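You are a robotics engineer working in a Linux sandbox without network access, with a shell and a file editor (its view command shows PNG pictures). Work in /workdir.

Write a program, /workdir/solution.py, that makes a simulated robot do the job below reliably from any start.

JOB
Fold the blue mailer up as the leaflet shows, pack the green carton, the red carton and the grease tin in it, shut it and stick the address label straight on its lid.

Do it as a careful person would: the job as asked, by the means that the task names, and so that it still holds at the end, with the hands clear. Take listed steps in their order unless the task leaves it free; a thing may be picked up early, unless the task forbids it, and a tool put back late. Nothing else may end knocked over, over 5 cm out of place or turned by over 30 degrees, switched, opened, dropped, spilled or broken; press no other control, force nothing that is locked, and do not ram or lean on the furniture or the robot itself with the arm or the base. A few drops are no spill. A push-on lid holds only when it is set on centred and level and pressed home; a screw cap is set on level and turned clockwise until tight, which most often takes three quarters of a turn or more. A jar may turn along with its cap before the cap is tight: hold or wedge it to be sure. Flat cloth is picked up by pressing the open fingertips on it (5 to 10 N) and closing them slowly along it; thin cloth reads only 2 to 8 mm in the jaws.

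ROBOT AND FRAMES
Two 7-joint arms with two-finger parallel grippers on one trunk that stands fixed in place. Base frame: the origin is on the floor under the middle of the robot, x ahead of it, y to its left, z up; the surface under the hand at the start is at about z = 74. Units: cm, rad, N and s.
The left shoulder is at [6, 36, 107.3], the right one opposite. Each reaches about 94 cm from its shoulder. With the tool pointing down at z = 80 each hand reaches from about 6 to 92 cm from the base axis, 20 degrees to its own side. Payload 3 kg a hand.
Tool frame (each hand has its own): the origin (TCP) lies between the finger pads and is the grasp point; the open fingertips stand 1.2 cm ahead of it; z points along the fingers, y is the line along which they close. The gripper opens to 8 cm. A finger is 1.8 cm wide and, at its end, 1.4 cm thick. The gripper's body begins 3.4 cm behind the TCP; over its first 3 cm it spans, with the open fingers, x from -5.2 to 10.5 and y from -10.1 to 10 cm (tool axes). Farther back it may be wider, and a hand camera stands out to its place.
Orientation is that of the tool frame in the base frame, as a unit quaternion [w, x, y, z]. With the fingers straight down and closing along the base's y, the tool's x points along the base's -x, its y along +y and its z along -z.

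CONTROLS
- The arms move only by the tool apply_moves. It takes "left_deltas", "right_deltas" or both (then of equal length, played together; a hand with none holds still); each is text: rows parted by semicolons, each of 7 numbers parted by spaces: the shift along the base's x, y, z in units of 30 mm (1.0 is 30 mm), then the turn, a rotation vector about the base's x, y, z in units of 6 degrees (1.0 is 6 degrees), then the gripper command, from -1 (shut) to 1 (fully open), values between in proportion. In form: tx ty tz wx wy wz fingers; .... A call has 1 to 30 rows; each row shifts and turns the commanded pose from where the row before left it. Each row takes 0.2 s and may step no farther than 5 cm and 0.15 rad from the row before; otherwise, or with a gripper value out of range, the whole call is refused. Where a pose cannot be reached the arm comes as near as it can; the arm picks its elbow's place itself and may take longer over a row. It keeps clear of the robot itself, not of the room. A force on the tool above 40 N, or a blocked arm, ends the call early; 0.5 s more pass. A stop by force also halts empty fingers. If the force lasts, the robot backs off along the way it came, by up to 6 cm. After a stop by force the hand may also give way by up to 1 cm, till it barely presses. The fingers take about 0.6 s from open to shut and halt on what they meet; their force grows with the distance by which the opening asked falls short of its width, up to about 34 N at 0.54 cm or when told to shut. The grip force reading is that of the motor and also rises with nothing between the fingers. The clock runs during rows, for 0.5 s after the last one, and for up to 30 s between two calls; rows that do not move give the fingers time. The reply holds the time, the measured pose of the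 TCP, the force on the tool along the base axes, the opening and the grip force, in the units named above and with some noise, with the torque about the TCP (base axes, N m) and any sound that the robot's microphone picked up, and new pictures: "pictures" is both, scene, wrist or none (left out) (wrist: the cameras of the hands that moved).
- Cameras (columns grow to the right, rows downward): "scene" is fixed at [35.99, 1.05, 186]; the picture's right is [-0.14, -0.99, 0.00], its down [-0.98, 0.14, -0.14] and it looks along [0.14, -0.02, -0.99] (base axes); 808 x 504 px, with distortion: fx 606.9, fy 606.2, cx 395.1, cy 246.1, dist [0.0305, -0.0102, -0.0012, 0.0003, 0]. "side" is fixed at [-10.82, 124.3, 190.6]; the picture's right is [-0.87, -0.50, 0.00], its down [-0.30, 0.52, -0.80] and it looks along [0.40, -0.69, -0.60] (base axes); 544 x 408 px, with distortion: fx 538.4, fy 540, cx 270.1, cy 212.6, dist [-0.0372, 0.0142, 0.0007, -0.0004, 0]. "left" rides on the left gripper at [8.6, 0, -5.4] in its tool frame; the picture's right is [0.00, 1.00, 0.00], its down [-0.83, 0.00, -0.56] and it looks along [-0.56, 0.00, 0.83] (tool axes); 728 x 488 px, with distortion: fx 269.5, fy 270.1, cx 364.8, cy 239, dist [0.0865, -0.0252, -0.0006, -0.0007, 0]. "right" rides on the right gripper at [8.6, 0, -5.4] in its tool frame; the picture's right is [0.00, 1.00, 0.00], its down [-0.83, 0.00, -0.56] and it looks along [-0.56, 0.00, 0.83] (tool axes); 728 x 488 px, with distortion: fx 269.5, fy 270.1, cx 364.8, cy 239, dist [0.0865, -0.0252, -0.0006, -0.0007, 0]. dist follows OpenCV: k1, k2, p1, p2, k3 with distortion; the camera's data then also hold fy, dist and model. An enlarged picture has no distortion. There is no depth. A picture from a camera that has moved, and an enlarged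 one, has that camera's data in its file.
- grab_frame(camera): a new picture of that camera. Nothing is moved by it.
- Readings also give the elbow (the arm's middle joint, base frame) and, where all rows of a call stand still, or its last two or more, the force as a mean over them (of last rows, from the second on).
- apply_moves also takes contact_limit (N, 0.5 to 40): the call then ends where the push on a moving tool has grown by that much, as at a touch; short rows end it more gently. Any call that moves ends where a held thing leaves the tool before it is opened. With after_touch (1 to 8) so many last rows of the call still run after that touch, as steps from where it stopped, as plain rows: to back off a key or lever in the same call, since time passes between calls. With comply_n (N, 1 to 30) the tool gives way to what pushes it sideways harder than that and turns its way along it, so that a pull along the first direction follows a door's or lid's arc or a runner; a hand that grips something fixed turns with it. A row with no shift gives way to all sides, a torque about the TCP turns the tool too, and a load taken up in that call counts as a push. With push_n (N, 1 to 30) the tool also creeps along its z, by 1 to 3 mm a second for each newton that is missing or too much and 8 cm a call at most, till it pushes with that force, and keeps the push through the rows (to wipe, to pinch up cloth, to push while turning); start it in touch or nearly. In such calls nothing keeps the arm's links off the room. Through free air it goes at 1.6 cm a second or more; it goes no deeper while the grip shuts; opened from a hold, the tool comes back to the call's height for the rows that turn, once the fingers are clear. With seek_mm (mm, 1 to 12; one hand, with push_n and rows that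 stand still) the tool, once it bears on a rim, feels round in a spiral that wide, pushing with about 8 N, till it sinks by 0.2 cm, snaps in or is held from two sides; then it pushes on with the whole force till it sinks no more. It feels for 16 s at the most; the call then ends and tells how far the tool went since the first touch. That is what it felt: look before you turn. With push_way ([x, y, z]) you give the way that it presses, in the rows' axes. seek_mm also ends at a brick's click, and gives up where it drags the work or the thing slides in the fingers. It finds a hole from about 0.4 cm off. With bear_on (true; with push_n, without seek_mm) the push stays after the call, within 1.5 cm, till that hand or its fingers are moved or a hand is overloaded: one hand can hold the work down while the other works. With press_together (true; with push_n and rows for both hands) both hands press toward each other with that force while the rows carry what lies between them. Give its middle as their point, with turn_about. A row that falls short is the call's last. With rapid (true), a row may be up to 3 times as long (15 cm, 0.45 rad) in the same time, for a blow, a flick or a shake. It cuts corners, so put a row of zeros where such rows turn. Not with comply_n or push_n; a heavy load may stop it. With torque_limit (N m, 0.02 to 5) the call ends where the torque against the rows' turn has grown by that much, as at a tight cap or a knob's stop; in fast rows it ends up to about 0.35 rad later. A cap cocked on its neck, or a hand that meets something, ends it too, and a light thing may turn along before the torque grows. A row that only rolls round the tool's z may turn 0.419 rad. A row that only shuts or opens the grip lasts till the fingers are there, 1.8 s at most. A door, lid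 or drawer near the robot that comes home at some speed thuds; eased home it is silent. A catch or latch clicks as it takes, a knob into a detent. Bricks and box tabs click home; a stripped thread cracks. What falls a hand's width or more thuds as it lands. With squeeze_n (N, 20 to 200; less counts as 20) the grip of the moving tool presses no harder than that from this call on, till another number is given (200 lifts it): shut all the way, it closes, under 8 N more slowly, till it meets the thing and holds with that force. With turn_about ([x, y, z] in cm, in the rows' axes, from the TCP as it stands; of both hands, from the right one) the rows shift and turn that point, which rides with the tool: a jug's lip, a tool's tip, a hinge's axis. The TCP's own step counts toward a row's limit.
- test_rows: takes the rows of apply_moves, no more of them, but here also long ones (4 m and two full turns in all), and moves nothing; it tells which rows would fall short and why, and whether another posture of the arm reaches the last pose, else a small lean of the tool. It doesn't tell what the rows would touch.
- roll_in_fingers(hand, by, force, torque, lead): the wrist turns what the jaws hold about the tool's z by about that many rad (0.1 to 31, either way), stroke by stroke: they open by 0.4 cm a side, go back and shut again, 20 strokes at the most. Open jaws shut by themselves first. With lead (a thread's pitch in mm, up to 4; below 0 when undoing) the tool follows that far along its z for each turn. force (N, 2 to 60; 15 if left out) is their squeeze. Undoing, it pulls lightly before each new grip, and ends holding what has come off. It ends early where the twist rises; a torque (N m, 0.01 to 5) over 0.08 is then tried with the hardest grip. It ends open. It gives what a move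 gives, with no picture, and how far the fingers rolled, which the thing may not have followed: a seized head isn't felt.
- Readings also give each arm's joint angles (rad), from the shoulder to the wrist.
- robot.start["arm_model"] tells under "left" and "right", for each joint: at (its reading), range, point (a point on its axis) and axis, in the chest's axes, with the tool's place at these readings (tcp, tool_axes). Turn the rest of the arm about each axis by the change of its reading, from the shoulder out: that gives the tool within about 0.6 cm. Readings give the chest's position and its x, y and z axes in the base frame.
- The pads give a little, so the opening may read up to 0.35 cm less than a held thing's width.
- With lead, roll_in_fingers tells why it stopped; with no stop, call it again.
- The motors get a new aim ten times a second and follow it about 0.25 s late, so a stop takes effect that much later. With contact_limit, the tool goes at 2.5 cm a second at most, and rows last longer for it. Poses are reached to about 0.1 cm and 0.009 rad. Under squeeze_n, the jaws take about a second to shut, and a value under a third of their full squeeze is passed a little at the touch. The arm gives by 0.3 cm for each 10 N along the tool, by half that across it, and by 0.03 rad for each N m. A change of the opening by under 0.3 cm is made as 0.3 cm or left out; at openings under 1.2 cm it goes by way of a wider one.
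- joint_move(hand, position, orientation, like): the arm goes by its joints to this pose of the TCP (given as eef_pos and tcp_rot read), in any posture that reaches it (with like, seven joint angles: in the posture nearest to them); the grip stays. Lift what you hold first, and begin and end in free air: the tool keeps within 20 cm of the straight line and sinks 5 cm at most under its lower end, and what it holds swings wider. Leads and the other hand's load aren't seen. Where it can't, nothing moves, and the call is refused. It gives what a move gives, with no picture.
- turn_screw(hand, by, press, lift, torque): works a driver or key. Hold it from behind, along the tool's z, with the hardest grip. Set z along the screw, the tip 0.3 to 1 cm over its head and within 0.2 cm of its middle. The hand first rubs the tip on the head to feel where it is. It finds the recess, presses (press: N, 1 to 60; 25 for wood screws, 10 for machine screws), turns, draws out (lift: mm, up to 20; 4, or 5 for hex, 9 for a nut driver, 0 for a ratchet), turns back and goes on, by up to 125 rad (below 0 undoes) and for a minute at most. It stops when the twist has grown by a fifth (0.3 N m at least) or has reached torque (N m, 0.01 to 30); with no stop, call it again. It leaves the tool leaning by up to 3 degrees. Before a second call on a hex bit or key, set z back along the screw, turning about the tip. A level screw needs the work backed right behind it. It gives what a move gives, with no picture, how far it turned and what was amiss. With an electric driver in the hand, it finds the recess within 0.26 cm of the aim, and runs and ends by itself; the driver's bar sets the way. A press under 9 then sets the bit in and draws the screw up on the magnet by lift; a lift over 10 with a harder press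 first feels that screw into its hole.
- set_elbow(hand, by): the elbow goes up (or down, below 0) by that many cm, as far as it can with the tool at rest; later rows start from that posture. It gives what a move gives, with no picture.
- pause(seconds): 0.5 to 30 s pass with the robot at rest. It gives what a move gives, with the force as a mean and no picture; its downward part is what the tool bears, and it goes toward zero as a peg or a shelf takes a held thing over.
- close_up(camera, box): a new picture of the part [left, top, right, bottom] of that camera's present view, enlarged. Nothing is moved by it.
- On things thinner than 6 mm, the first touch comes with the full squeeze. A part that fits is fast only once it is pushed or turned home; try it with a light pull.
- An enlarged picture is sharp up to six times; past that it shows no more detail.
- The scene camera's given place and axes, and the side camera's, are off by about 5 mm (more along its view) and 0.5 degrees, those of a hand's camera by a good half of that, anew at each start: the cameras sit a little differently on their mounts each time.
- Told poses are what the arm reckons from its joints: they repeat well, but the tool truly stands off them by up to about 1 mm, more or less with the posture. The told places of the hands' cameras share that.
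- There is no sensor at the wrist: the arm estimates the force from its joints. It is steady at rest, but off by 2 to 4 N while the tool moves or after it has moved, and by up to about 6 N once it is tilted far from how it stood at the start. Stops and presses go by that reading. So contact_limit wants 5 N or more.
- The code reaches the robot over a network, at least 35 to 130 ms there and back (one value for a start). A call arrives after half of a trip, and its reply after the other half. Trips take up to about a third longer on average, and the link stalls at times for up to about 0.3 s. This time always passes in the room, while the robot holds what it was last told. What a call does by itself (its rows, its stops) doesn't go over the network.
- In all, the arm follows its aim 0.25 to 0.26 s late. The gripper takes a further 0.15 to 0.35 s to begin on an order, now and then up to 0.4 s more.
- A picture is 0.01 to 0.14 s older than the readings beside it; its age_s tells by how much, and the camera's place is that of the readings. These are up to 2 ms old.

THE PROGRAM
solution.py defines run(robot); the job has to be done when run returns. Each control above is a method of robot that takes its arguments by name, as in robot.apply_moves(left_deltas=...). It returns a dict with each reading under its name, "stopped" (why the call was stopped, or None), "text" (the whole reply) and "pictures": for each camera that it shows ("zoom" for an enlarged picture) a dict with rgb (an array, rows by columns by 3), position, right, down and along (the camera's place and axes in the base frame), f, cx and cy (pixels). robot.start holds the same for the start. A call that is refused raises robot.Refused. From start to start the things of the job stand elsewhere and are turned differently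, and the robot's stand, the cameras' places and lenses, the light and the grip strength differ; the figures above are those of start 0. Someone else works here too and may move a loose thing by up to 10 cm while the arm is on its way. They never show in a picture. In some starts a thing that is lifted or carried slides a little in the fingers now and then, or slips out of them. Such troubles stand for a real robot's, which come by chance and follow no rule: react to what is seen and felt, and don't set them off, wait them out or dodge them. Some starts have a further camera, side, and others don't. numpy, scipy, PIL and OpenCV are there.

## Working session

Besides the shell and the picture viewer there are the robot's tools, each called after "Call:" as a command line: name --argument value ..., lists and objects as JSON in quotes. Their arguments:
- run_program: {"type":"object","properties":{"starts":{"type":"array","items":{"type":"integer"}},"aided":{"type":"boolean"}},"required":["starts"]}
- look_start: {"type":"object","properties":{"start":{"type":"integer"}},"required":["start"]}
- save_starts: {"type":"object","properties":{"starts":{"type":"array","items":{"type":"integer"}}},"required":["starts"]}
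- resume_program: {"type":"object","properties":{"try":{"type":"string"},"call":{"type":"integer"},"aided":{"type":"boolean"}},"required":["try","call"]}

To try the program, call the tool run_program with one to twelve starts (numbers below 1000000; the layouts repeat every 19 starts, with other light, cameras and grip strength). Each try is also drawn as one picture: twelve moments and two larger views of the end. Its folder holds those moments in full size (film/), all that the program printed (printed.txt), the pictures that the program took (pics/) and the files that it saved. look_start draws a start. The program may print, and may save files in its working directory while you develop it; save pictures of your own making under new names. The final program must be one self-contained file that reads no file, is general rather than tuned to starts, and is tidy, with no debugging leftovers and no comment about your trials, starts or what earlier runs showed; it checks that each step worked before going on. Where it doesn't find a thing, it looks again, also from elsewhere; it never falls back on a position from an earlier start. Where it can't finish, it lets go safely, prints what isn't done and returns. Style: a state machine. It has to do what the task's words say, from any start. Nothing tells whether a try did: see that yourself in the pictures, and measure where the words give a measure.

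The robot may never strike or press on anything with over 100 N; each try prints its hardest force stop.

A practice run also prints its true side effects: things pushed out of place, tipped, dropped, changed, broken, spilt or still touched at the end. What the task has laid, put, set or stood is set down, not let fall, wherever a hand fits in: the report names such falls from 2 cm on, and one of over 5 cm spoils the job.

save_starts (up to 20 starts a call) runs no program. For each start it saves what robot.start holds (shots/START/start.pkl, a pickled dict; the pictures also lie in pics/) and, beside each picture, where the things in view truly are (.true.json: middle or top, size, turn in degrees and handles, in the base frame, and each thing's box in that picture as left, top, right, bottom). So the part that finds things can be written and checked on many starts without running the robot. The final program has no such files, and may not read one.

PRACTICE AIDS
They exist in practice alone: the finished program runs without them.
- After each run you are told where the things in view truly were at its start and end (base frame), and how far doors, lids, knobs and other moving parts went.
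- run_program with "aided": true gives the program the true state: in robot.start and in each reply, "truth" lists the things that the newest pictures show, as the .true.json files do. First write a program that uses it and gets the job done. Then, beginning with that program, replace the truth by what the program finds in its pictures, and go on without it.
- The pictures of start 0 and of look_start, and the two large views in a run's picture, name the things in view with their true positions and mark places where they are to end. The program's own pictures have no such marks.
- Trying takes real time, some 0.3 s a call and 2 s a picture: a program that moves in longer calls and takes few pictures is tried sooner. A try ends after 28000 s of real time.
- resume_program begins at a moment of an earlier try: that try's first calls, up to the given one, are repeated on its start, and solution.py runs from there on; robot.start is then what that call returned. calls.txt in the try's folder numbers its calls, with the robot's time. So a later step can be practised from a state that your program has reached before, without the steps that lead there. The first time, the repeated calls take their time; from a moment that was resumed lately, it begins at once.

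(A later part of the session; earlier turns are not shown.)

```bash
cd /workdir; cat dev/f/60_job.py
```

```text
# ---------------------------------------------------------------- the job

SWING = (((7, 118, 4), (12, 118, 9), (18, 118, 15), (26, 118, 23)),      # lid, tuck flap, the hand's tilt
         ((35, 117, 28), (43, 116, 24), (50, 115, 19), (58, 114, 14)),
         ((63, 113, 10), (68, 111, 6), (72, 109, 3)))
SHUT = {'lid': 91.0, 'tuck': 88.5}
RESUME = {'back_wall': 'square_up'}            # where a state that was cut short is taken up again
PATIENCE = 15           # how often a state may be entered

# For each of the goods: its place on the floor, how far off its middle and how deep it is gripped.
Slot = namedtuple('Slot', 'u v off_centre depth')
SLOTS = {'green carton': Slot(2.9, 0.65, 0.95, 0.85),
         'red carton': Slot(-2.9, 0.65, 0.95, 0.85),
         'grease tin': Slot(0.0, -0.3, 0.0, 1.2)}


Stuck = namedtuple('Stuck', 'x y z turn')


def locked(end):
    """The folds of a finished end of the mailer."""
    return {end + ' outer': 89.6, end + ' top': 92.5, end + ' inner': 87.0,
            end + ' front ear': 89.5, end + ' back ear': 89.5, 'front': 89.5, 'back': 89.5}


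class Job:
    """The state machine. A state checks whether its step is done, does it if not, and names the next state."""

    def __init__(self, robot):
        self.arms = Arms(robot)
        self.eyes = Eyes(self.arms)
        self.mailer = self.bench = self.interrupted = None
        self.folds, self.hoped = dict(FLAT), {}
        self.places = {}                # where each of the goods was last seen or laid
        self.side = -1                  # the end whose wall is next
        self.squeezes = 0               # how often that wall has been pressed home
        self.lean = 0.0                 # of the hand that holds one of the goods or the label
        self.visits = Counter()
        self.to_do = ['fold the mailer', *(f'pack the {name}' for name in SLOTS), 'shut the lid', 'stick the label']

    def run(self):
        state = 'survey'
        while state != 'done' and self.visits[state] < PATIENCE:
            self.visits[state] += 1
            try:
                state = getattr(self, state)()
            except Trouble as trouble:
                print(f'{state}: {trouble}')
                if state != 'recover':
                    self.interrupted = RESUME.get(state, state)
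                state = 'recover'

    # -------- moving and looking

    def go(self, frame, work=None, aid=None, **options):
        paths = {}
        for hand, path in ((frame.work, work), (frame.aid, aid)):
            if path is not None:
                paths[hand] = [frame.place(pose) for pose in ([path] if isinstance(path, Pose) else path)]
        self.arms.move(paths, **options)

    def expect(self, *loose, **hoped):
        """Notes which folds the step may change, and the angles that it works toward."""
        self.hoped = dict(hoped, **{name: self.folds[name] for name in loose})

    def look(self, *free):
        """Measures the mailer's place and the named folds anew, with the hands where they are."""
        self.mailer, self.folds = self.eyes.find_mailer(self.mailer, [self.folds], free, parked=False)

    def stand_back(self, in_doubt=False):
        """Parks the hands and sees what the step has done."""
        self.arms.park()
        guesses = [dict(self.folds, **self.hoped)] + [self.folds] * in_doubt
        self.mailer, self.folds = self.eyes.find_mailer(self.mailer, guesses, tuple(self.hoped), parked=True)
        self.folds['floor'] *= self.folds['floor'] > 6

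    def approach(self, side, work=None, aid=None):
        """Brings the hands to their hovers, makes sure that the mailer is still there, and gives its frame."""
        before = self.mailer
        self.go(before.facing(side), work, aid, **FAST)
        self.look()
        if self.mailer.offset_from(before) > 1.0:
            raise Trouble('the mailer has been moved')
        return self.mailer.facing(side)

    def tick_off(self, part):
        self.to_do = [other for other in self.to_do if other != part]

    # -------- holding the mailer by its front wall

    def hold_card(self, hand, name='mailer'):
        self.arms.confirm_hold(hand, name, 0.12, 0.8)

    def take_front_wall(self, side, u, lean):
        grip, floor = wall_grip(self.folds['front'], u, lean), self.folds['floor']
        frame = self.approach(side, aid=self.round_the_lid(grip) + [tipped(grip.shifted(0, -1, 9, jaws=4), floor)])
        self.go(frame, aid=[tipped(pose, floor) for pose in (
            grip.shifted(0, -0.4, 3, jaws=4), grip.shifted(0, -0.4, jaws=4, rows=3), grip.using(4), grip.using(0, 5))])
        self.hold_card(frame.aid)
        return frame, grip

    def leave_front_wall(self, frame, grip):
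        self.go(frame, aid=grip.using(3.5))
        clear = grip.shifted(*(-3 * grip.R[:, 2]), jaws=3.5, rows=3)
        self.go(frame, aid=[clear.shifted(0, -0.5), grip.shifted(-2, -2, 9, jaws=3.5)] + self.round_the_lid(grip))

    def round_the_lid(self, grip):
        return [grip.shifted(-10, -5, 15, jaws=4)] if self.folds['back'] > 60 else []

    def anchor(self, side):
        """Takes the front wall of the finished box, coming in front of the wings; also gives the way back."""
        grip = wall_grip(89.5, -5, 0, 4.8)
        way = [grip.shifted(*shift, jaws=3.4) for shift in ((-12, -7, 15), (0, -5, 7), (0, -0.5, 4.4))]
        frame = self.approach(side, aid=way[:2])
        self.go(frame, aid=[way[2], grip.shifted(dv=-0.5, jaws=3.4, rows=4), grip.using(3.4, 2), grip.using(0, 5)])
        self.hold_card(frame.aid)
        return frame, grip, [grip.using(3.4, 4)] + [grip.shifted(*shift, jaws=3.4) for shift in (
            (0, -0.8, 0), (0, -0.8, 4.4), (0, -7, 6), (-12, -7, 15))]

    def carry(self, frame, grip, goal, lift):
        """Takes the mailer by its front wall to the goal, its back edge trailing on the table."""
        self.go(frame, aid=grip.shifted(dz=lift, rows=4))
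        self.folds['floor'] = 0.0
        try:
            self.go(goal, aid=grip.shifted(dz=lift), step=2, turn=3.4)
        finally:
            self.mailer = frame_held(self.arms.pose(frame.aid), frame.place(grip), frame)
        if self.arms.touch_down(goal.aid, goal.place(grip)) > 0.15:          # the wall has slid in the jaws
            loose = goal.take(self.arms.aim[goal.aid]).using(1.6, 4)
            self.go(goal, aid=[loose, grip.using(1.6, 3), grip.using(0, 5)])
            self.hold_card(goal.aid)
        else:
            self.go(goal, aid=grip)

    # -------- states: the front and back walls

    def survey(self):
        self.mailer, self.bench = self.eyes.survey()
        self.places = dict.fromkeys(SLOTS, self.bench.board.frame.to_base(rise(BOARD_TOP + GOOD_HEIGHT)))
        return 'front_wall'

    def near_side(self):
        return 1 if self.mailer.yaw < -90 else -1

    def overhang_lacking(self):
        corner = self.mailer.facing(self.near_side()).to_base((6.5, -HALF_DEPTH - WALL, 0))
        return corner[0] - self.bench.edge + 3.2

    def overhang(self):
        """Pushes the blank by its side flaps till the front wall stands out over the table's edge."""
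        need = self.overhang_lacking()
        if need < 0.8:
            return 'front_wall'
        self.expect()
        touches = [tips_at((16.6, 7.95, 0.17), tool(0, -18), 0), tips_at((-16.6, 7.95, 0), tool(180), 0)]
        frame = self.approach(1, *[touch.shifted(dz=10) for touch in touches])
        du, dv = self.bench.push_for(frame, need)
        self.go(frame, *[ease_down(touch, 0.15) for touch in touches])
        ways = []
        for hand, touch in zip((frame.work, frame.aid), touches):
            level = frame.from_base(self.arms.pose(hand).p)[2] + 0.07
            start = touch.shifted(0, 0, level - touch.p[2], rows=2)
            end = start.shifted(du, dv - 0.7)
            ways.append([start, start.shifted(dv=-0.7), end.using(0, int(need / 0.35) + 3),
                         end.shifted(0, 0.6, 0.3), end.shifted(0, 0.6, 10)])
        self.go(frame, *ways)
        self.mailer = Frame(*frame.to_base((du, dv, 0))[:2], frame.yaw)
        self.stand_back()
        return 'overhang'

    def front_wall(self):
        """One hand pins the floor while the other gets under the front wall and folds it over."""
        if self.folds['front'] > 78:
            return 'square_up'
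        if self.folds['front'] < 25 and self.overhang_lacking() >= 0.8:
            return 'overhang'
        self.expect(front=87.0, **{end + ' front ear': -12.0 for end in END.values()})
        hover, down, up = hold_down(-2.5, 1.9, 90, 22)
        fold, back = front_wall_path(self.folds['front'])
        frame = self.approach(self.near_side(), tips_at((6.5, -15.5, 9), tool(-90, 12), 0), hover)
        self.go(frame, aid=down)
        self.go(frame, fold)
        self.arms.wait(15)
        self.go(frame, back)
        self.go(frame, [tips_at((15, -3.5, 10), tool(-80), 0), tips_at((21, 1, 17), tool(-45), 0)], up)
        self.stand_back()
        return 'front_wall'

    def square_up(self):
        """Sets the blank square, where the back wall can be worked on."""
        if self.folds['back'] > 62 and not self.folds['floor']:
            return 'side_wall'
        goal = self.bench.place_for('back wall', self.near_side())
        if self.mailer.offset_from(goal) < 2.0 + self.folds['floor'] / 10:
            return 'back_wall'
        self.expect('floor', 'back', 'front')
        frame, grip = self.take_front_wall(goal.side, -3, 0)
        self.carry(frame, grip, goal, 3.5)
        self.leave_front_wall(goal, grip)
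        self.stand_back()
        return 'square_up'

    def back_wall(self):
        """Starts the back crease by swinging the floor up, then folds the wall over by the lid."""
        self.expect('lid', 'front', floor=0.0, back=78.0)
        frame, grip = self.take_front_wall(1, -6.5, 20)
        if self.folds['back'] < 38:
            self.start_back_crease(frame, grip)
        back = self.folds['back']
        self.go(frame, aid=floor_raised(grip, [angle for angle in (45, 35, 25, 15, 5) if angle < self.folds['floor']]
                                        + [0]))
        self.folds['floor'] = 0.0
        self.go(frame, [tips_at((9, 26, 24), tool(0, 18), 0), behind_tuck(back - 9, 5, gap=1),
                        behind_tuck(back - 3, 5, 3)])
        self.leave_front_wall(frame, grip)
        hover, down, up = hold_down(-20.5, 0, 180, 10, depth=0.6)
        self.go(frame, aid=[hover] + down)
        self.go(frame, [behind_tuck(angle, np.interp(angle, (42, 90), (5, 3.6)))
                        for angle in (50, 60, 70, 85, 95, 105, 115, 125, 132, 137) if angle > back])
        self.arms.wait(15)
        self.go(frame, [behind_tuck(angle) for angle in (125, 110, 95, 80, 70, 62)]
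                + [tips_at((7, 17, 28), tool(0, 18), 0)])
        self.go(frame, tips_at((24, 10, 28), tool(0), 0), up)
        self.stand_back()
        return 'square_up'

    def start_back_crease(self, frame, grip):
        other = frame.facing(-1)
        hover, down, up = hold_down(-7.5, 9.3, 90, 22, 8, jaws=0)
        self.go(other, aid=hover, **FAST)
        self.go(other, aid=down)
        self.go(frame, aid=floor_raised(grip, [angle for angle in (5, 12, 20, 30, 40, 50, 60, 70, 77, 83)
                                               if angle > self.folds['floor']]))
        self.folds.update(floor=44.0, back=45.0)
        self.arms.wait(10)
        self.go(frame, aid=floor_raised(grip, (72, 60, 50, 44)))
        self.go(other, aid=up + [tips_at((-20, 18, 25), tool(180), 0)])

    # -------- states: the side walls

    def side_wall(self):
        """Folds the ears of one end in, and rolls its side wall over them till the tabs click home."""
        end, first = END[self.side], self.side < 0
        outer, roll_in = self.folds[end + ' outer'], self.folds[end + ' top'] + self.folds[end + ' inner']
        if outer > 76 and (self.arms.clicks >= 2 or self.squeezes >= 2 and roll_in > 150):
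            self.folds.update(locked(end))
            self.side, self.squeezes, self.arms.clicks = -self.side, 0, 0
            return 'side_wall' if first else 'centre'
        self.expect('lid', **locked(end))
        goal = self.bench.place_for(end + ' wall', self.side)
        frame, grip = self.take_front_wall(self.side, -5.5, 15 if first else 21)
        self.carry(frame, grip, goal, 1.5)
        self.look(*['back'] * first)
        frame = self.mailer.facing(self.side)
        grip = frame.take(goal.place(grip))
        if outer < 30:
            self.fold_ears(frame)
            self.get_under_side(frame, grip)
            self.go(frame, side_rolled(32, 14))
        elif roll_in < 80 and outer < 76:                       # it has sprung back half way
            start = on_inner_wall(outer - 25, roll_in, 25, 4.8)
            self.go(frame, [start.shifted(2, 0, 10), start] + side_rolled(outer - 10, roll_in))
        else:
            self.go(frame, side_embraced(outer))
        if first:
            self.leave_front_wall(frame, grip)
            self.prop_back_wall(frame)
        self.lock_side(frame)
        if first:
            self.go(frame, aid=tips_at((-20, 8, 21), tool(180), 0))
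        else:
            self.leave_front_wall(frame, grip)
        self.stand_back()
        return 'side_wall'

    def fold_ears(self, frame):
        back_ear, front_ear = (f'{END[frame.side]} {name}' for name in ('back ear', 'front ear'))
        back = self.folds['back']
        if self.folds[back_ear] < 68:
            start, last = on_back_ear(0, back, 3, gap=1.2), on_back_ear(72, back)
            self.go(frame, [start.shifted(7, 0, 12, rows=1), start.shifted(4, 0, 2, rows=1), start])
            self.go(frame, [on_back_ear(ear, back) for ear in (0, 20, 35, 50, 65, 90, 110, 125, 140, 146)])
            self.folds[back_ear] = 81.0
            self.arms.wait(5)
            self.go(frame, [on_back_ear(110, back), on_back_ear(90, back), last, last.shifted(1, -4, 8, R=tool(-90))])
        if self.folds[front_ear] < 65:
            start, last = on_front_ear(-12, 3, gap=0.8), on_front_ear(65)
            self.go(frame, [start.shifted(dz=7, rows=1), start]
                    + [on_front_ear(ear) for ear in (-12, 0, 20, 40, 60, 80, 100, 120, 140)])
            self.folds[front_ear] = 78.0
            self.arms.wait(5)
            self.go(frame, [on_front_ear(110), on_front_ear(85), last, last.shifted(1, 0, 12)])
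        self.look(*['back'] * (frame.side < 0), back_ear, front_ear)
        if min(self.folds[back_ear], self.folds[front_ear]) < 55:
            raise Trouble('an ear is not folded in')

    def get_under_side(self, frame, grip):
        """Lifts the mailer till a finger gets under the side flap, and sets it down again."""
        def lifted(share, rows=2):
            up = max(share, 0)
            tilt = rot_x(12 * up * first) @ rot_y(-4 * up)
            return grip.turned(tilt, grip.p).shifted(dz=(7 if first else 4.6) * share, rows=rows)

        first = frame.side < 0
< truncated lines 305-330 >
...              tips_at((17, -3, 11), tool(-90), 4.5), tips_at((23, -6, 20), tool(-70), 4.5)])

    # -------- states: packing

    def centre(self):
        self.tick_off('fold the mailer')
        return 'centre' if self.recentre(2.5) else 'pick'

    def recentre(self, tolerance):
        """Brings the box to the place for packing and shutting, if it is farther from it than that."""
        goal = self.bench.place_for('packing', 1)
        if self.mailer.offset_from(goal) < tolerance:
            return False
        self.expect('lid')
        frame, grip, leave = self.anchor(1)
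        self.carry(frame, grip, goal, 1.5)
        self.go(goal, aid=leave)
        self.stand_back()
        return True

    def next_good(self):
        return next((name for name in SLOTS if f'pack the {name}' in self.to_do), None)

    def pick(self):
        """Takes up the next of the goods, unless it lies in the mailer."""
        name = self.next_good()
        if not name:
            return 'wing'
        self.expect('lid')
        good = self.eyes.seek(GOODS[name], self.places[name])
        if good:
            self.places[name] = good.top
        if (np.abs(self.mailer.from_base(self.places[name])[:2]) < (9, HALF_DEPTH)).all():
            self.tick_off(f'pack the {name}')
            return 'pick'
        if not good:
            raise Trouble(f'the {name} is not seen')
        pose = self.hover_over(name, good)
        self.arms.move({'left': [pose.shifted(dz=6), pose.shifted(dz=2.5)]})
        if self.arms.touch_down('left', pose, 0.4, 10) > 0.5:
            raise Trouble(f'the fingers do not get down beside the {name}')
        self.arms.move({'left': [pose, pose.using(4.3, 5)]})
        self.arms.confirm_hold('left', name, 4.55, 5.3)
        self.arms.move({'left': [pose.shifted(dz=2, jaws=4.3, rows=3), pose.shifted(dz=9, jaws=4.3)]})
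        return 'place'

    def hover_over(self, name, good):
        """Comes down over the thing till it is twice seen in the same place, and gives the pose to grip it in."""
        slot, yaw = SLOTS[name], -20.0
        for height in (14, 6, 6, 6, 6, None):
            top = vec(*good.top[:2], self.bench.height_at(good.top) + GOOD_HEIGHT)
            if name == 'grease tin':                            # leaning away, the hand reaches nearer
                self.lean = np.interp(top[0], (27, 42), (18, 0))
                R = tool(0, self.lean)
            else:
                self.lean, yaw = 0.0, wrap(good.yaw, np.clip(yaw - 90, -130, -95), 180)
                R = rot_z(yaw) @ DOWN
            pose = tips_at(top - rise(slot.depth) + R[:, 0] * slot.off_centre, R, 6.2)
            if height is None:
                break
            if height == 6 and np.linalg.norm((pose.shifted(dz=6).p - self.arms.aim['left'].p)) < 0.6:
                return pose
            self.arms.move({'left': [pose.shifted(dz=height)]}, **FAST)
            good = self.eyes.find(GOODS[name], good.top, ['left'])
            if not good:
                break
            self.places[name] = good.top
        raise Trouble(f'the {name} does not stay in sight and in place')

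    def place(self):
        """Lays the cartons side by side on the floor, and the tin on them."""
        if 'left' not in self.arms.held:
            return 'pick'
        name = self.arms.held['left'].name
        slot = SLOTS[name]
        low = tips_at((-slot.u, slot.v - slot.off_centre, 2.6 + 2.5 * sin(self.lean)), tool(-90, self.lean), 4.3)
        frame = self.approach(-1, [low.shifted(20 + slot.u, -9, 9), low.shifted(0, -4, 9), low.shifted(dz=7.4)])
        self.go(frame, [low.shifted(dz=7.4), low.shifted(dz=4.5)])
        self.places[name] = self.mailer.to_base((slot.u, slot.v, 2.5))
        self.arms.touch_down('left', frame.place(low), 0.3, 10)
        self.go(frame, frame.take(self.arms.aim['left']).using(5.6, 4))
        self.go(frame, [low.shifted(dz=4.5, jaws=5.6, rows=4), low.shifted(dz=6.4, jaws=5.6),
                        low.shifted(0, -6, 11, jaws=5.6), low.shifted(20 + slot.u, -9, 14, jaws=5.6)])
        self.stand_back()
        return 'pick'

    # -------- states: the lid

    def wing(self):
        """Folds a wing of the lid so far that it springs back to just inside the side wall."""
        side = next((side for side in (1, -1) if self.folds[END[side] + ' wing'] < 86), None)
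        if not side:
            return 'crease_tuck'
        if self.recentre(6):
            return 'wing'
        name = END[side] + ' wing'
        self.expect('lid', **{name: 93.0})
        frame, _, leave = self.anchor(side)
        now = self.folds[name] - 8 * (self.folds[name] > 20)
        start, last = on_wing(now, 3, gap=1), on_wing(80)
        self.go(frame, [start.shifted(7, 0, 8, rows=1), start.shifted(4, 0, 2, rows=1), start], step=4)
        self.go(frame, [on_wing(angle) for angle in (0, 10, 20, 30, 45, 60, 75, 90, 105, 120, 140, 150, 160)
                        if angle >= now - 5])
        self.arms.wait(8)
        self.go(frame, [on_wing(135), on_wing(110), last, last.shifted(4, -2, 8, R=tool(-90))])
        self.go(frame, aid=leave)
        self.stand_back()
        return 'wing'

    def crease_tuck(self):
        """Starts the tuck flap's crease in the jaws, so that the flap leans forward."""
        self.expect('lid', 'tuck')
        frame, _, leave = self.anchor(-1)
        now = self.folds['tuck'] * (self.folds['tuck'] > 10)
        self.go(frame, [tips_at((16, 3, 29), tool(-30), 4), tuck_pinch(now, 4, 1, off=5), tuck_pinch(now, 4, 3),
                        tuck_pinch(now, 0, 5)])
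        self.hold_card(frame.work, 'tuck flap')
        self.go(frame, [tuck_pinch(angle) for angle in (8, 16, 24, 32, 40, 50) if angle > min(now, 45)])
        self.expect('lid', tuck=25.0)
        self.arms.wait(3)
        self.go(frame, [tuck_pinch(40), tuck_pinch(28), tuck_pinch(25, 4, 4), tuck_pinch(25, 4, 2, off=4)])
        self.go(frame, aid=leave)
        self.stand_back()
        return 'shut'

    def shut(self):
        """Folds the tuck flap down against the lid and, holding both so, swings the lid shut."""
        lid, tuck = self.folds['lid'], self.folds['tuck']
        if lid > 82:
            self.folds.update(SHUT)
            self.tick_off('shut the lid')
            return 'take_label'
        self.expect(**SHUT)
        astride = lid < 62
        if lid < 18:
            self.fold_tuck()
        elif astride:
            self.take_ridge(lid, tuck)
        else:
            self.approach(-1, on_lid(lid, 6.5).shifted(dz=6))
        for legs in SWING:
            legs = [leg for leg in legs if leg[0] > self.folds['lid'] + 2]
            if legs and astride:
                self.look()
                self.go(self.mailer.facing(-1), [astride_ridge(*leg) for leg in legs])
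                self.folds.update(lid=legs[-1][0] - 6.0, tuck=legs[-1][1] + 4.0)
        self.look()
        frame, start = self.mailer.facing(-1), self.folds['lid'] + 7
        self.go(frame, [on_lid(start, 5.5), on_lid(start + 1, 6.5)])
        self.folds.update(lid=start - 6, tuck=178 - start)
        self.look()
        frame = self.mailer.facing(-1)
        self.go(frame, [on_lid(lid, 6.5) for lid in (80, 85, 91, 97) if lid > start])
        self.arms.wait(12)
        self.go(frame, [on_lid(91, 6.5), on_lid(84, 6.5), on_lid(84, 6.5).shifted(dz=8)])
        self.stand_back()
        return 'shut'

    def fold_tuck(self):
        """One finger bears the tuck flap down while the other backs the upright lid."""
        frame = self.approach(-1, [on_tuck_edge(25, 1, above=9).shifted(du=10), on_tuck_edge(25, 1, above=5)])
        self.go(frame, [on_tuck_edge(25, 2, above=1), on_tuck_edge(25, 3, above=0.2)]
                + [on_tuck_edge(tuck) for tuck in (30, 38, 46, 58, 70, 82)])
        self.go(frame, [astride_ridge(4, tuck, 0, slack) for tuck, slack in ((100, 0.8), (110, 0.5), (118, 0.1))])
        self.folds.update(lid=3.0, tuck=118.0)

    def take_ridge(self, lid, tuck):
        """Gets astride the tuck crease of a lid that has sprung half open."""
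        tilt = 10.0
        first = astride_ridge(lid, tuck, tilt, 0.4, 0.7)
        frame = self.approach(-1, first.shifted(dz=7, jaws=8))
        self.go(frame, [first.shifted(dz=2, jaws=8), first]
                + [astride_ridge(lid + 3, tuck + (116 - tuck) * share, tilt, 0, 0.7 + 0.3 * share)
                   for share in (0.2, 0.4, 0.6, 0.8, 1)])
        self.folds['tuck'] = 116.0

    # -------- states: the label

    def is_on_lid(self, label):
        return (np.abs(self.mailer.from_base(label.top)[:2]) < (9, HALF_DEPTH)).all()

    def take_label(self):
        """Bends up the end of the label that stands out from its feeder, pinches it and peels the label off."""
        def pinch(v, z, jaws, rows):
            return label_pinch(0, v, z, 58, self.lean, jaws, rows)

        self.expect()
        label = self.eyes.seek(LABEL, self.bench.label.top)
        if label and self.is_on_lid(label):
            return 'smooth_label'
        if not label or abs(label.top[2] - TABLE - FEEDER_TOP) > 1:
            raise Trouble('the label is not seen on its feeder')
        # Close to the shoulder the hand has to come in from the side; after a failure it takes the other way.
        self.lean = 35.0 * ((label.top[0] < 43.5) == self.visits['take_label'] % 2)
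        self.go(label_frame(label), tips_at((0, 4, 17), tool(0, -35), 3), **FAST)
        feeder = self.follow_label(label)
        self.go(feeder, [label_pinch(0, 1, 16, 58, self.lean or -35, 3, 1), pinch(-4.6, 11, 3, 1)], **FAST)
        self.follow_label(label)
        self.go(feeder, [pinch(-4.8, 8, 3, 2), pinch(-4.5, 6.3, 3.2, 2), pinch(-3.5, 6.3, 3.2, 4),
                         pinch(-3.3, 7.2, 2.4, 4), pinch(-2.75, 8.1, 1.6, 4), pinch(-2.05, 8.75, 1.3, 4),
                         pinch(-2.05, 8.75, 0, 5)])
        self.arms.confirm_hold('right', 'label', 0.012, 0.3)
        self.go(feeder, [pinch(-1.4, 11, 0, 6), pinch(2, 16, 0, 8)])
        return 'stick_label'

    def follow_label(self, before):
        """The label's frame, if it is still where it was."""
        label = self.eyes.find(LABEL, before.top, ['right'])
        if not label or label_frame(label).offset_from(label_frame(before), 4) > 1.2:
            raise Trouble('the label is not where it was')
        return label_frame(label)

    def stick_label(self):
        """Lays the label's free end on the lid, pins it there and lets go of the other end."""
        if 'right' not in self.arms.held:
            return 'take_label'
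        held, pitch = Pinched(self.lean, 0.0, 0.0, 5.0), 35 + 0.43 * self.lean
        shown = label_pinch(LABEL_U, -4, 13.5, pitch, held.lean, 0)
        watch = tips_at((LABEL_U, 5.5, 14), tool(90, 30), 2.4)
        pin = tips_at((LABEL_U, 3, RIM), tool(90, 35), 2.4, corner=(0.85, 0, TIP))
        frame = self.approach(1, [label_pinch(LABEL_U, -4, 18, 58, held.lean, 0, 1), shown])
        self.go(frame, aid=[tips_at((-12, 8, 22), tool(135), 2.4), watch])
        held = self.eyes.find_held_label('right', 'left', held)
        lay, leave = label_laid(held, pitch)
        self.go(frame, aid=pin.shifted(0, 3, 3))
        frame = self.approach(1, lay[0].shifted(dz=1.3))
        self.go(frame, lay[:2])
        del self.arms.held['right']                             # from here on the glue holds it
        self.go(frame, lay[2:])
        self.go(frame, aid=[pin.shifted(dz=1, rows=3), pin.shifted(dz=0.2, rows=3), pin.shifted(dz=-0.35, rows=6)])
        self.go(frame, leave)
        self.go(frame, [leave[-1].shifted(0, -3, 5), tips_at((16, -6, 22), tool(0), 1.5)],
                [pin.shifted(dz=1, rows=3), pin.shifted(dz=7)])
        self.stand_back()
        return 'smooth_label'

    def smooth_label(self):
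        """Dabs the label down along its length, and presses the lid home beside it."""
        label = self.label_on_lid()
        dabs = [tips_at((-label.x, label.y + v, RIM), tool(-90), 2.2) for v in (3, 0, -3)]
        frame = self.approach(-1, dabs[0].shifted(dz=7))
        self.go(frame, [dab.shifted(dz=dz, rows=rows) for dab in dabs
                        for dz, rows in ((2, 2), (0.35, 3), (-0.25, 4), (0.35, 3), (2, 2))])
        touch = tips_at((-label.x, -4.1, RIM), tool(-90), 8)
        frame = self.approach(-1, touch.shifted(dz=9))
        self.go(frame, [touch.shifted(dz=4), touch.shifted(dz=0.4, rows=6), touch.shifted(dz=-1.0, rows=5)])
        self.arms.wait(5)
        self.go(frame, [touch.shifted(dz=0.4, rows=4), touch.shifted(dz=9)])
        self.stand_back()
        return 'inspect'

    def label_on_lid(self):
        """The label's place, turn and height in the mailer's frame."""
        label = self.eyes.seek(LABEL, self.mailer.to_base((LABEL_U, 0, RIM)))
        if not label or not self.is_on_lid(label):
            raise Trouble('the label is not seen on the lid')
        return Stuck(*self.mailer.from_base(label.top), wrap(label.yaw - self.mailer.yaw, -90, 180))

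    def inspect(self):
        label = self.label_on_lid()
        if label.z > RIM + 0.35:                                # the lid or the label still stands up
            return 'smooth_label'
        if abs(label.turn) < 6 and abs(label.x) < 5.8 and abs(label.y) < 1.6:
            self.tick_off('stick the label')
        return 'done'

    # -------- states: when something goes wrong

    def recover(self):
        """Takes the hands away, sees how things stand, and goes back to the step."""
        self.withdraw(keep=(*SLOTS, 'label'))
        if self.mailer:
            self.stand_back(in_doubt=True)
        return self.interrupted

    def withdraw(self, keep=()):
        """Sets down and lets go of all but the things to keep, and backs the hands out to their parks."""
        arms = self.arms
        arms.settle(HANDS)
        for hand, hold in list(arms.held.items()):
            if hold.name not in (*keep, 'tuck flap'):
                with suppress(Trouble):
                    depth = arms.tips(hand)[2] - TABLE - 0.5
                    arms.touch_down(hand, arms.aim[hand].shifted(dz=-depth), max(depth / 30, 0.2))
        ways = {}
        for hand in HANDS:
            here = arms.aim[hand]
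            if hand not in arms.held or arms.held[hand].name not in keep:
                here = here.using(min(arms.opening(hand) + 2, 8), 4)
            if self.mailer and arms.tips(hand)[2] < TABLE + 30:
                ways[hand] = way_out(here, self.mailer.facing(1 if hand == 'right' else -1))
        for leg in range(3):
            try:
                arms.move({hand: [way[leg]] for hand, way in ways.items()}, step=2)
            except Trouble:
                arms.settle(HANDS)
        arms.park()
        arms.settle(HANDS)


def run(robot):
    job = Job(robot)
    try:
        job.run()
    finally:
        if job.to_do:
            with suppress(Trouble):
                job.withdraw()
            print('Not done:', ', '.join(job.to_do))
```

```bash
cd /workdir; sed -n 300,335p dev/f/60_job.py; cat dev/f/50_moves.py
```

```text
            up = max(share, 0)
            tilt = rot_x(12 * up * first) @ rot_y(-4 * up)
            return grip.turned(tilt, grip.p).shifted(dz=(7 if first else 4.6) * share, rows=rows)

        first = frame.side < 0
        self.go(frame, under_side(28).shifted(dz=12), [lifted(0.3, 3), lifted(1, 5)])
        self.go(frame, [under_side(26), under_side(23.5, 5)])
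        self.go(frame, [under_side(u, 3) for u in (23.3, 22.9, 22.4, 22.0)],
                [lifted(share) for share in (0.6, 0.3, 0.1, -0.02)])

    def prop_back_wall(self, frame):
        start = behind_far_wing(self.folds['back'] - 8, 2, gap=2)
        self.go(frame, aid=[start.shifted(-7, -12, 6), start.shifted(-7, 0, 2), start]
                + [behind_far_wing(back) for back in (70, 80, 88, 90)])

    def lock_side(self, frame):
        """Sinks the jaws astride the wall, shuts them on it and rocks them till both tabs are home."""
        self.go(frame, [astride_side(11.6, 5.6, 15, 7), astride_side(11, 5.5, 15, 6.2), astride_side(10.5, 5.4, 15, 5.4),
                        astride_side(10.4, 4.5, 12, 5.4), astride_side(10.3, 3.1, 0, 5.4, rows=4)])
        self.go(frame, [astride_side(10.1, 3.2, 0, jaws) for jaws in (4.6, 3.8, 3.0, 2.2)])
        self.go(frame, astride_side(10, 3.2, 0, 0, 1.6))
        for roll in (3, 5, 7, 9):
            self.go(frame, astride_side(10, 3.2, roll, 0, 1.0))
            if self.arms.opening(frame.work) < 1.0:
                break
        self.go(frame, [astride_side(10, 3.2, -roll, 0, (0.92 + 2.2 * sin(roll)) / cos(roll))
                        for roll in (0, 5, 10, 15)])
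        self.squeezes += 1
        self.go(frame, astride_side(10, 3.2, -15, 3.2, 1.5))
        self.go(frame, [tips_at((9.5, 0, 4.5), tool(-90), 4.5, 3), tips_at((10, -1, 9.3), tool(-90), 4.5),
                        tips_at((17, -3, 11), tool(-90), 4.5), tips_at((23, -6, 20), tool(-70), 4.5)])

    # -------- states: packing

    def centre(self):
        self.tick_off('fold the mailer')
# ---------------------------------------------------------------- ways of the hands, in the mailer's frame
# They are written for the end at +u; a mirrored frame makes them serve the other end.

def ease_down(pose, depth):
    """Comes down to a pose that just touches, and on by depth, slowly enough not to strike."""
    return [pose.shifted(dz=3), pose.shifted(dz=0.9), pose.shifted(dz=0.4, rows=3), pose.shifted(dz=0.4),
            pose.shifted(dz=-depth, rows=int(np.ceil((0.4 + depth) / 0.05)))]


def hold_down(u, v, azimuth, lean, roll=0.0, jaws=8.0, depth=0.45):
    """The hover, the way down and the way up of a hand that pins flat card to the table."""
    R, toward = tool(azimuth, lean, roll), vec(cos(azimuth), sin(azimuth), 0)
    touch = tips_at((u, v, 0.15 + FINGER * sin(roll)), R, jaws, corner=(0.85, 0, TIP))
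    down = ease_down(touch, depth + 0.15)
    down[-1] = down[-1].shifted(*(-0.25 * (depth + 0.15) * toward))      # the leaning hand gives sideways
    return touch.shifted(dz=12), down, [touch.shifted(dz=0.5, rows=3), touch.shifted(dz=12)]


def front_wall_path(angle):
    """Shut fingers get under the front wall, which stands at that angle, and fold it well past upright."""
    def under_edge(fold, reach, rows=3, back=0.0):
        edge = (6.5, -HALF_DEPTH - WALL * cos(fold) - back, WALL * sin(fold))
        return tips_at(edge, tool(-90, 17), 0, rows, corner=(-0.87, 0, TIP - reach))

    def on_face(fold, lean, lever, rows=3, gap=0.0):
        return touching('front', {'front': fold}, tool(-90, lean), 0, 6.5, lever, rows, gap, (1, -1))

    if angle < 55:
        fold = [under_edge(angle, -3, 1, 2), under_edge(angle, 1.9, 2, 1), under_edge(angle, 1.9, 2, 0.3)]
        fold += [under_edge(*leg) for leg in ((8, 1.7, 4), (20, 1.45), (30, 1.25), (45, 1.0), (60, 1.2))
                 if leg[0] > angle]
    else:
        fold = [on_face(60, 20, 5.5, 3, 1.0).shifted(dz=4), on_face(60, 20, 5.5, 3, 1.0)]
    fold += [on_face(a, lean, 5.5) for a, lean in ((75, 22), (90, 25), (110, 30), (125, 30), (135, 30))]
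    fold += [on_face(a, 30, -3.9 / cos(a)) for a in (140, 146, 152)]
    back = [on_face(a, lean, 5.2, 2) for a, lean in ((135, 30), (120, 30), (100, 25), (85, 22), (70, 20))]
    return fold, back + [tips_at((9, -9.5, 9.5), tool(-90, 10), 0)]


def wall_grip(front, u, lean, height=5.5):
    """The pose in which the aid hand pinches the front wall from above."""
    return Pose(on_panel('front', {'front': front}, u, -HALF_DEPTH - height, CARD / 2),
                rot_x(90 - front) @ tool(180, lean), 0)


def tipped(pose, angle):
    """The pose swung up with the floor about the back crease."""
    return pose.turned(rot_x(-angle), (0, HALF_DEPTH, CARD / 2))


def floor_raised(grip, angles):
    """Ways of the hand on the front wall that swing the floor up; the wall bends outward on the way."""
    return [tipped(grip.turned(rot_x(0.35 * angle), (0, -HALF_DEPTH, CARD / 2)), angle).using(0, 2)
            for angle in angles]


def behind_tuck(back, lever=4.0, rows=2, gap=0.0):
    """Shut fingers behind the tuck flap, which hold the back wall and the lid at that angle."""
    folds = {'back': back, 'lid': np.interp(back, (40, 80), (0, 12)), 'tuck': 3}
    return touching('tuck', folds, tool(0, 18), 0, 4, lever, rows, gap, (1, -1))


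def on_back_ear(ear, back, rows=2, gap=0.0):
    """One open finger behind the back ear. The push also raises a back wall that leans."""
    azimuth, outward, forward, along, lever, raised = (
        np.interp(ear, (0, 20, 35, 50, 65, 90, 120, 140), column) for column in (
            (-5, -30, -52, -75, -92, -103, -108, -108), (28, 26, 21, 15, 10, 6, 2, 0),
            (3, 10, 12, 12, 12, 14, 16, 18), (8.8, 8.8, 9.2, 9.6, 9.8, 10, 10, 10),
            (4, 4, 4, 4, 3.9, 3.8, 3.8, 3.8), (2, 9, 10, 10, 8, 3, -1, -4)))
    folds = {'back': back + raised * (back < 85), 'right back ear': ear}
    return touching('right back ear', folds, leaning(azimuth, outward, forward), 8, along, lever, rows, gap)


def on_front_ear(ear, rows=2, gap=0.0):
    return touching('right front ear', {'front': 89, 'right front ear': ear}, tool(-90), 8, -9.0, 3.3, rows, gap)


def under_side(u, rows=2):
    return tips_at((u, -1, 4.35), tool(-90, 0, 28), 0, rows, corner=(0, FINGER, TIP))


def on_inner_wall(outer, roll_in, roll, lever, jaws=0.0, rows=2):
    folds = {'right outer': outer, 'right top': roll_in / 2, 'right inner': roll_in / 2}
    return touching('right inner', folds, tool(-90, 0, roll), jaws, 0, lever, rows)


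def astride_side(u, z, roll, jaws, width=None, rows=3):
    """The jaws astride the side wall, with the outer finger's pad at (u, z)."""
    width = jaws if width is None else width
    setback = 2.2 if roll < 0 else 0.0
    return tips_at((u, 0, z + setback), tool(-90, 0, roll), jaws, rows, corner=(0, -width / 2, TIP - setback))


def side_rolled(outer, roll_in):
    """A finger behind the inner wall raises the side from these angles and rolls it over, till the jaws span it."""
    up = [on_inner_wall(angle, roll_in, np.interp(angle, (32, 42, 65, 90), (28, 25, 25, 15)), 4.7)
          for angle in np.linspace(outer, 90, 6)]
    over = [on_inner_wall(90, angle, 15, 4.7, 7) for angle in np.linspace(min(roll_in + 6, 80), 80, 5)]
    return up + [over[0].using(7, 6)] + over[1:]


def side_embraced(outer):
    """The jaws come down over a side that is rolled in but leans outward, and bring it upright."""
    start = astride_side(11.6 + 7 * cos(outer), 4.8, 15 + 0.55 * (90 - outer), 8)
    return [start.shifted(dz=9, rows=1), start, astride_side(11.6, 5.6, 15, 7, rows=8)]


def behind_far_wing(back, rows=3, gap=0.0):
    """The aid hand's shut fingers behind the lid's wing, where they push the back wall upright."""
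    point = on_panel('left wing', {'back': back}, -13, 18.8) + vec(0, FINGER + gap, 0)
    return tips_at(point, tool(180, 15), 0, rows)


def on_wing(wing, rows=2, gap=0.0):
    azimuth, outward, forward = (
        np.interp(wing, (0, 30, 60, 90, 120, 160), column) for column in (
            (-55, -70, -90, -95, -97, -97), (12, 9, 5, 0, 0, 0), (0, 3, 6, 10, 15, 22)))
    return touching('right wing', {'back': 89.5, 'right wing': wing}, leaning(azimuth, outward, forward),
                    8, 18.8, 4.4, rows, gap)


def tuck_pinch(tuck, jaws=0.0, rows=2, off=0.0):
    point = on_panel('tuck', {'back': 89.5, 'tuck': tuck}, 5, 28.6 + off, CARD / 2)
    return Pose(point, rot_x(tuck) @ tool(0), jaws, rows)


def on_tuck_edge(tuck, rows=2, above=0.0):
    """The front finger on the tuck flap's edge, the other behind the lid."""
    folds = {'back': 89.5, 'lid': np.interp(tuck, (25, 45, 90), (0, 2, 5)), 'tuck': tuck}
    return tips_at(on_panel('tuck', folds, 0, 29.88) + rise(above), tool(0), 6.3, rows, corner=(0, 4.05, TIP))


def astride_ridge(lid, tuck, tilt, slack=0.0, reach=1.0, rows=3):
    """The jaws astride the tuck crease: one fingertip on the tuck flap, the other on the lid."""
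    ridge = on_panel('lid', {'back': 89.5, 'lid': lid}, 0, RIDGE, CARD / 2)
    slope = lid - 0.5 - tilt
    flap = 180 - slope - tuck
    depth = reach * min(4.3 * cos(slope), 5.2 * cos(flap))
    front = -(depth * sin(max(flap, 0)) + CARD / 2) / cos(flap)
    rear = (depth * sin(slope) + CARD / 2) / cos(slope) + slack
    tips = ridge + rot_x(tilt) @ vec(0, (front + rear) / 2, -depth)
    return tips_at(tips, rot_x(tilt) @ tool(0), rear - front, rows)


def on_lid(lid, jaws, rows=3):
    """The rear fingertip on the lid, 4.3 cm behind the tuck crease."""
    point = on_panel('lid', {'back': 89.5, 'lid': lid}, 0, RIDGE - 4.3)
    return tips_at(point, tool(0), jaws, rows, corner=(0, -jaws / 2, TIP))


def label_pinch(u, v, z, pitch, lean, jaws, rows=3):
    """The fingers pitched toward +v, with the lower one's tip at (u, v, z), and leant in the plane of their pads."""
    pose = tips_at((u, v, z), rot_x(90 - pitch) @ tool(0), jaws, rows, corner=(0, jaws / 2, TIP))
    return pose._replace(R=pose.R @ rot_y(-lean))


def label_laid(held, pitch):
    """The way of a hand that sets the label's far end on the lid and swings down round it; and its way off."""
    length, slope = LABEL_OUT + held.out + 4 - TIP, pitch + held.droop
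    lowest = np.degrees(np.arcsin((FINGER * cos(pitch) + 0.25) / length))
    lay = []
    for share in (0, 0.35, 0.7, 1):
        angle = slope + share * (lowest - slope)
        chord = length * (1 - np.radians(slope - angle) ** 2 / 10) - 0.15 * share
        v, z = 4.1 - chord * cos(angle), RIM + chord * sin(angle)
        lay.append(label_pinch(LABEL_U - held.aside, v, z, pitch, held.lean, 0, 4))
    loose = label_pinch(LABEL_U - held.aside, v, z, pitch, held.lean, 1.5)
    return lay, [loose.using(1.5, 7)] + [loose.shifted(0, -back, back / 20) for back in (0.5, 1.2, 2.2, 4)]


def way_out(pose, frame):
    """From a pose in the base frame: there, back along the fingers till above the walls, then aside and up."""
    here = frame.take(pose)
    clear = here.shifted(*(-np.clip(10.5 - here.p[2], 3, 8) * here.R[:, 2]), rows=3)
    aside = clear.shifted(np.clip(24 - clear.p[0], 0, 14), 3 * np.sign(clear.p[1] - 4), 10)
    return [frame.place(waypoint) for waypoint in (here, clear, aside)]


def frame_held(pose, grip, frame):
    """Where a thing that had that frame has gone with the hand, from the grip to the pose (base frame)."""
    turn = rotvec(pose.R @ grip.R.T)[2]
    return Frame(*(pose.p + rot_z(turn) @ (frame.origin - grip.p))[:2], frame.yaw + turn)
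```

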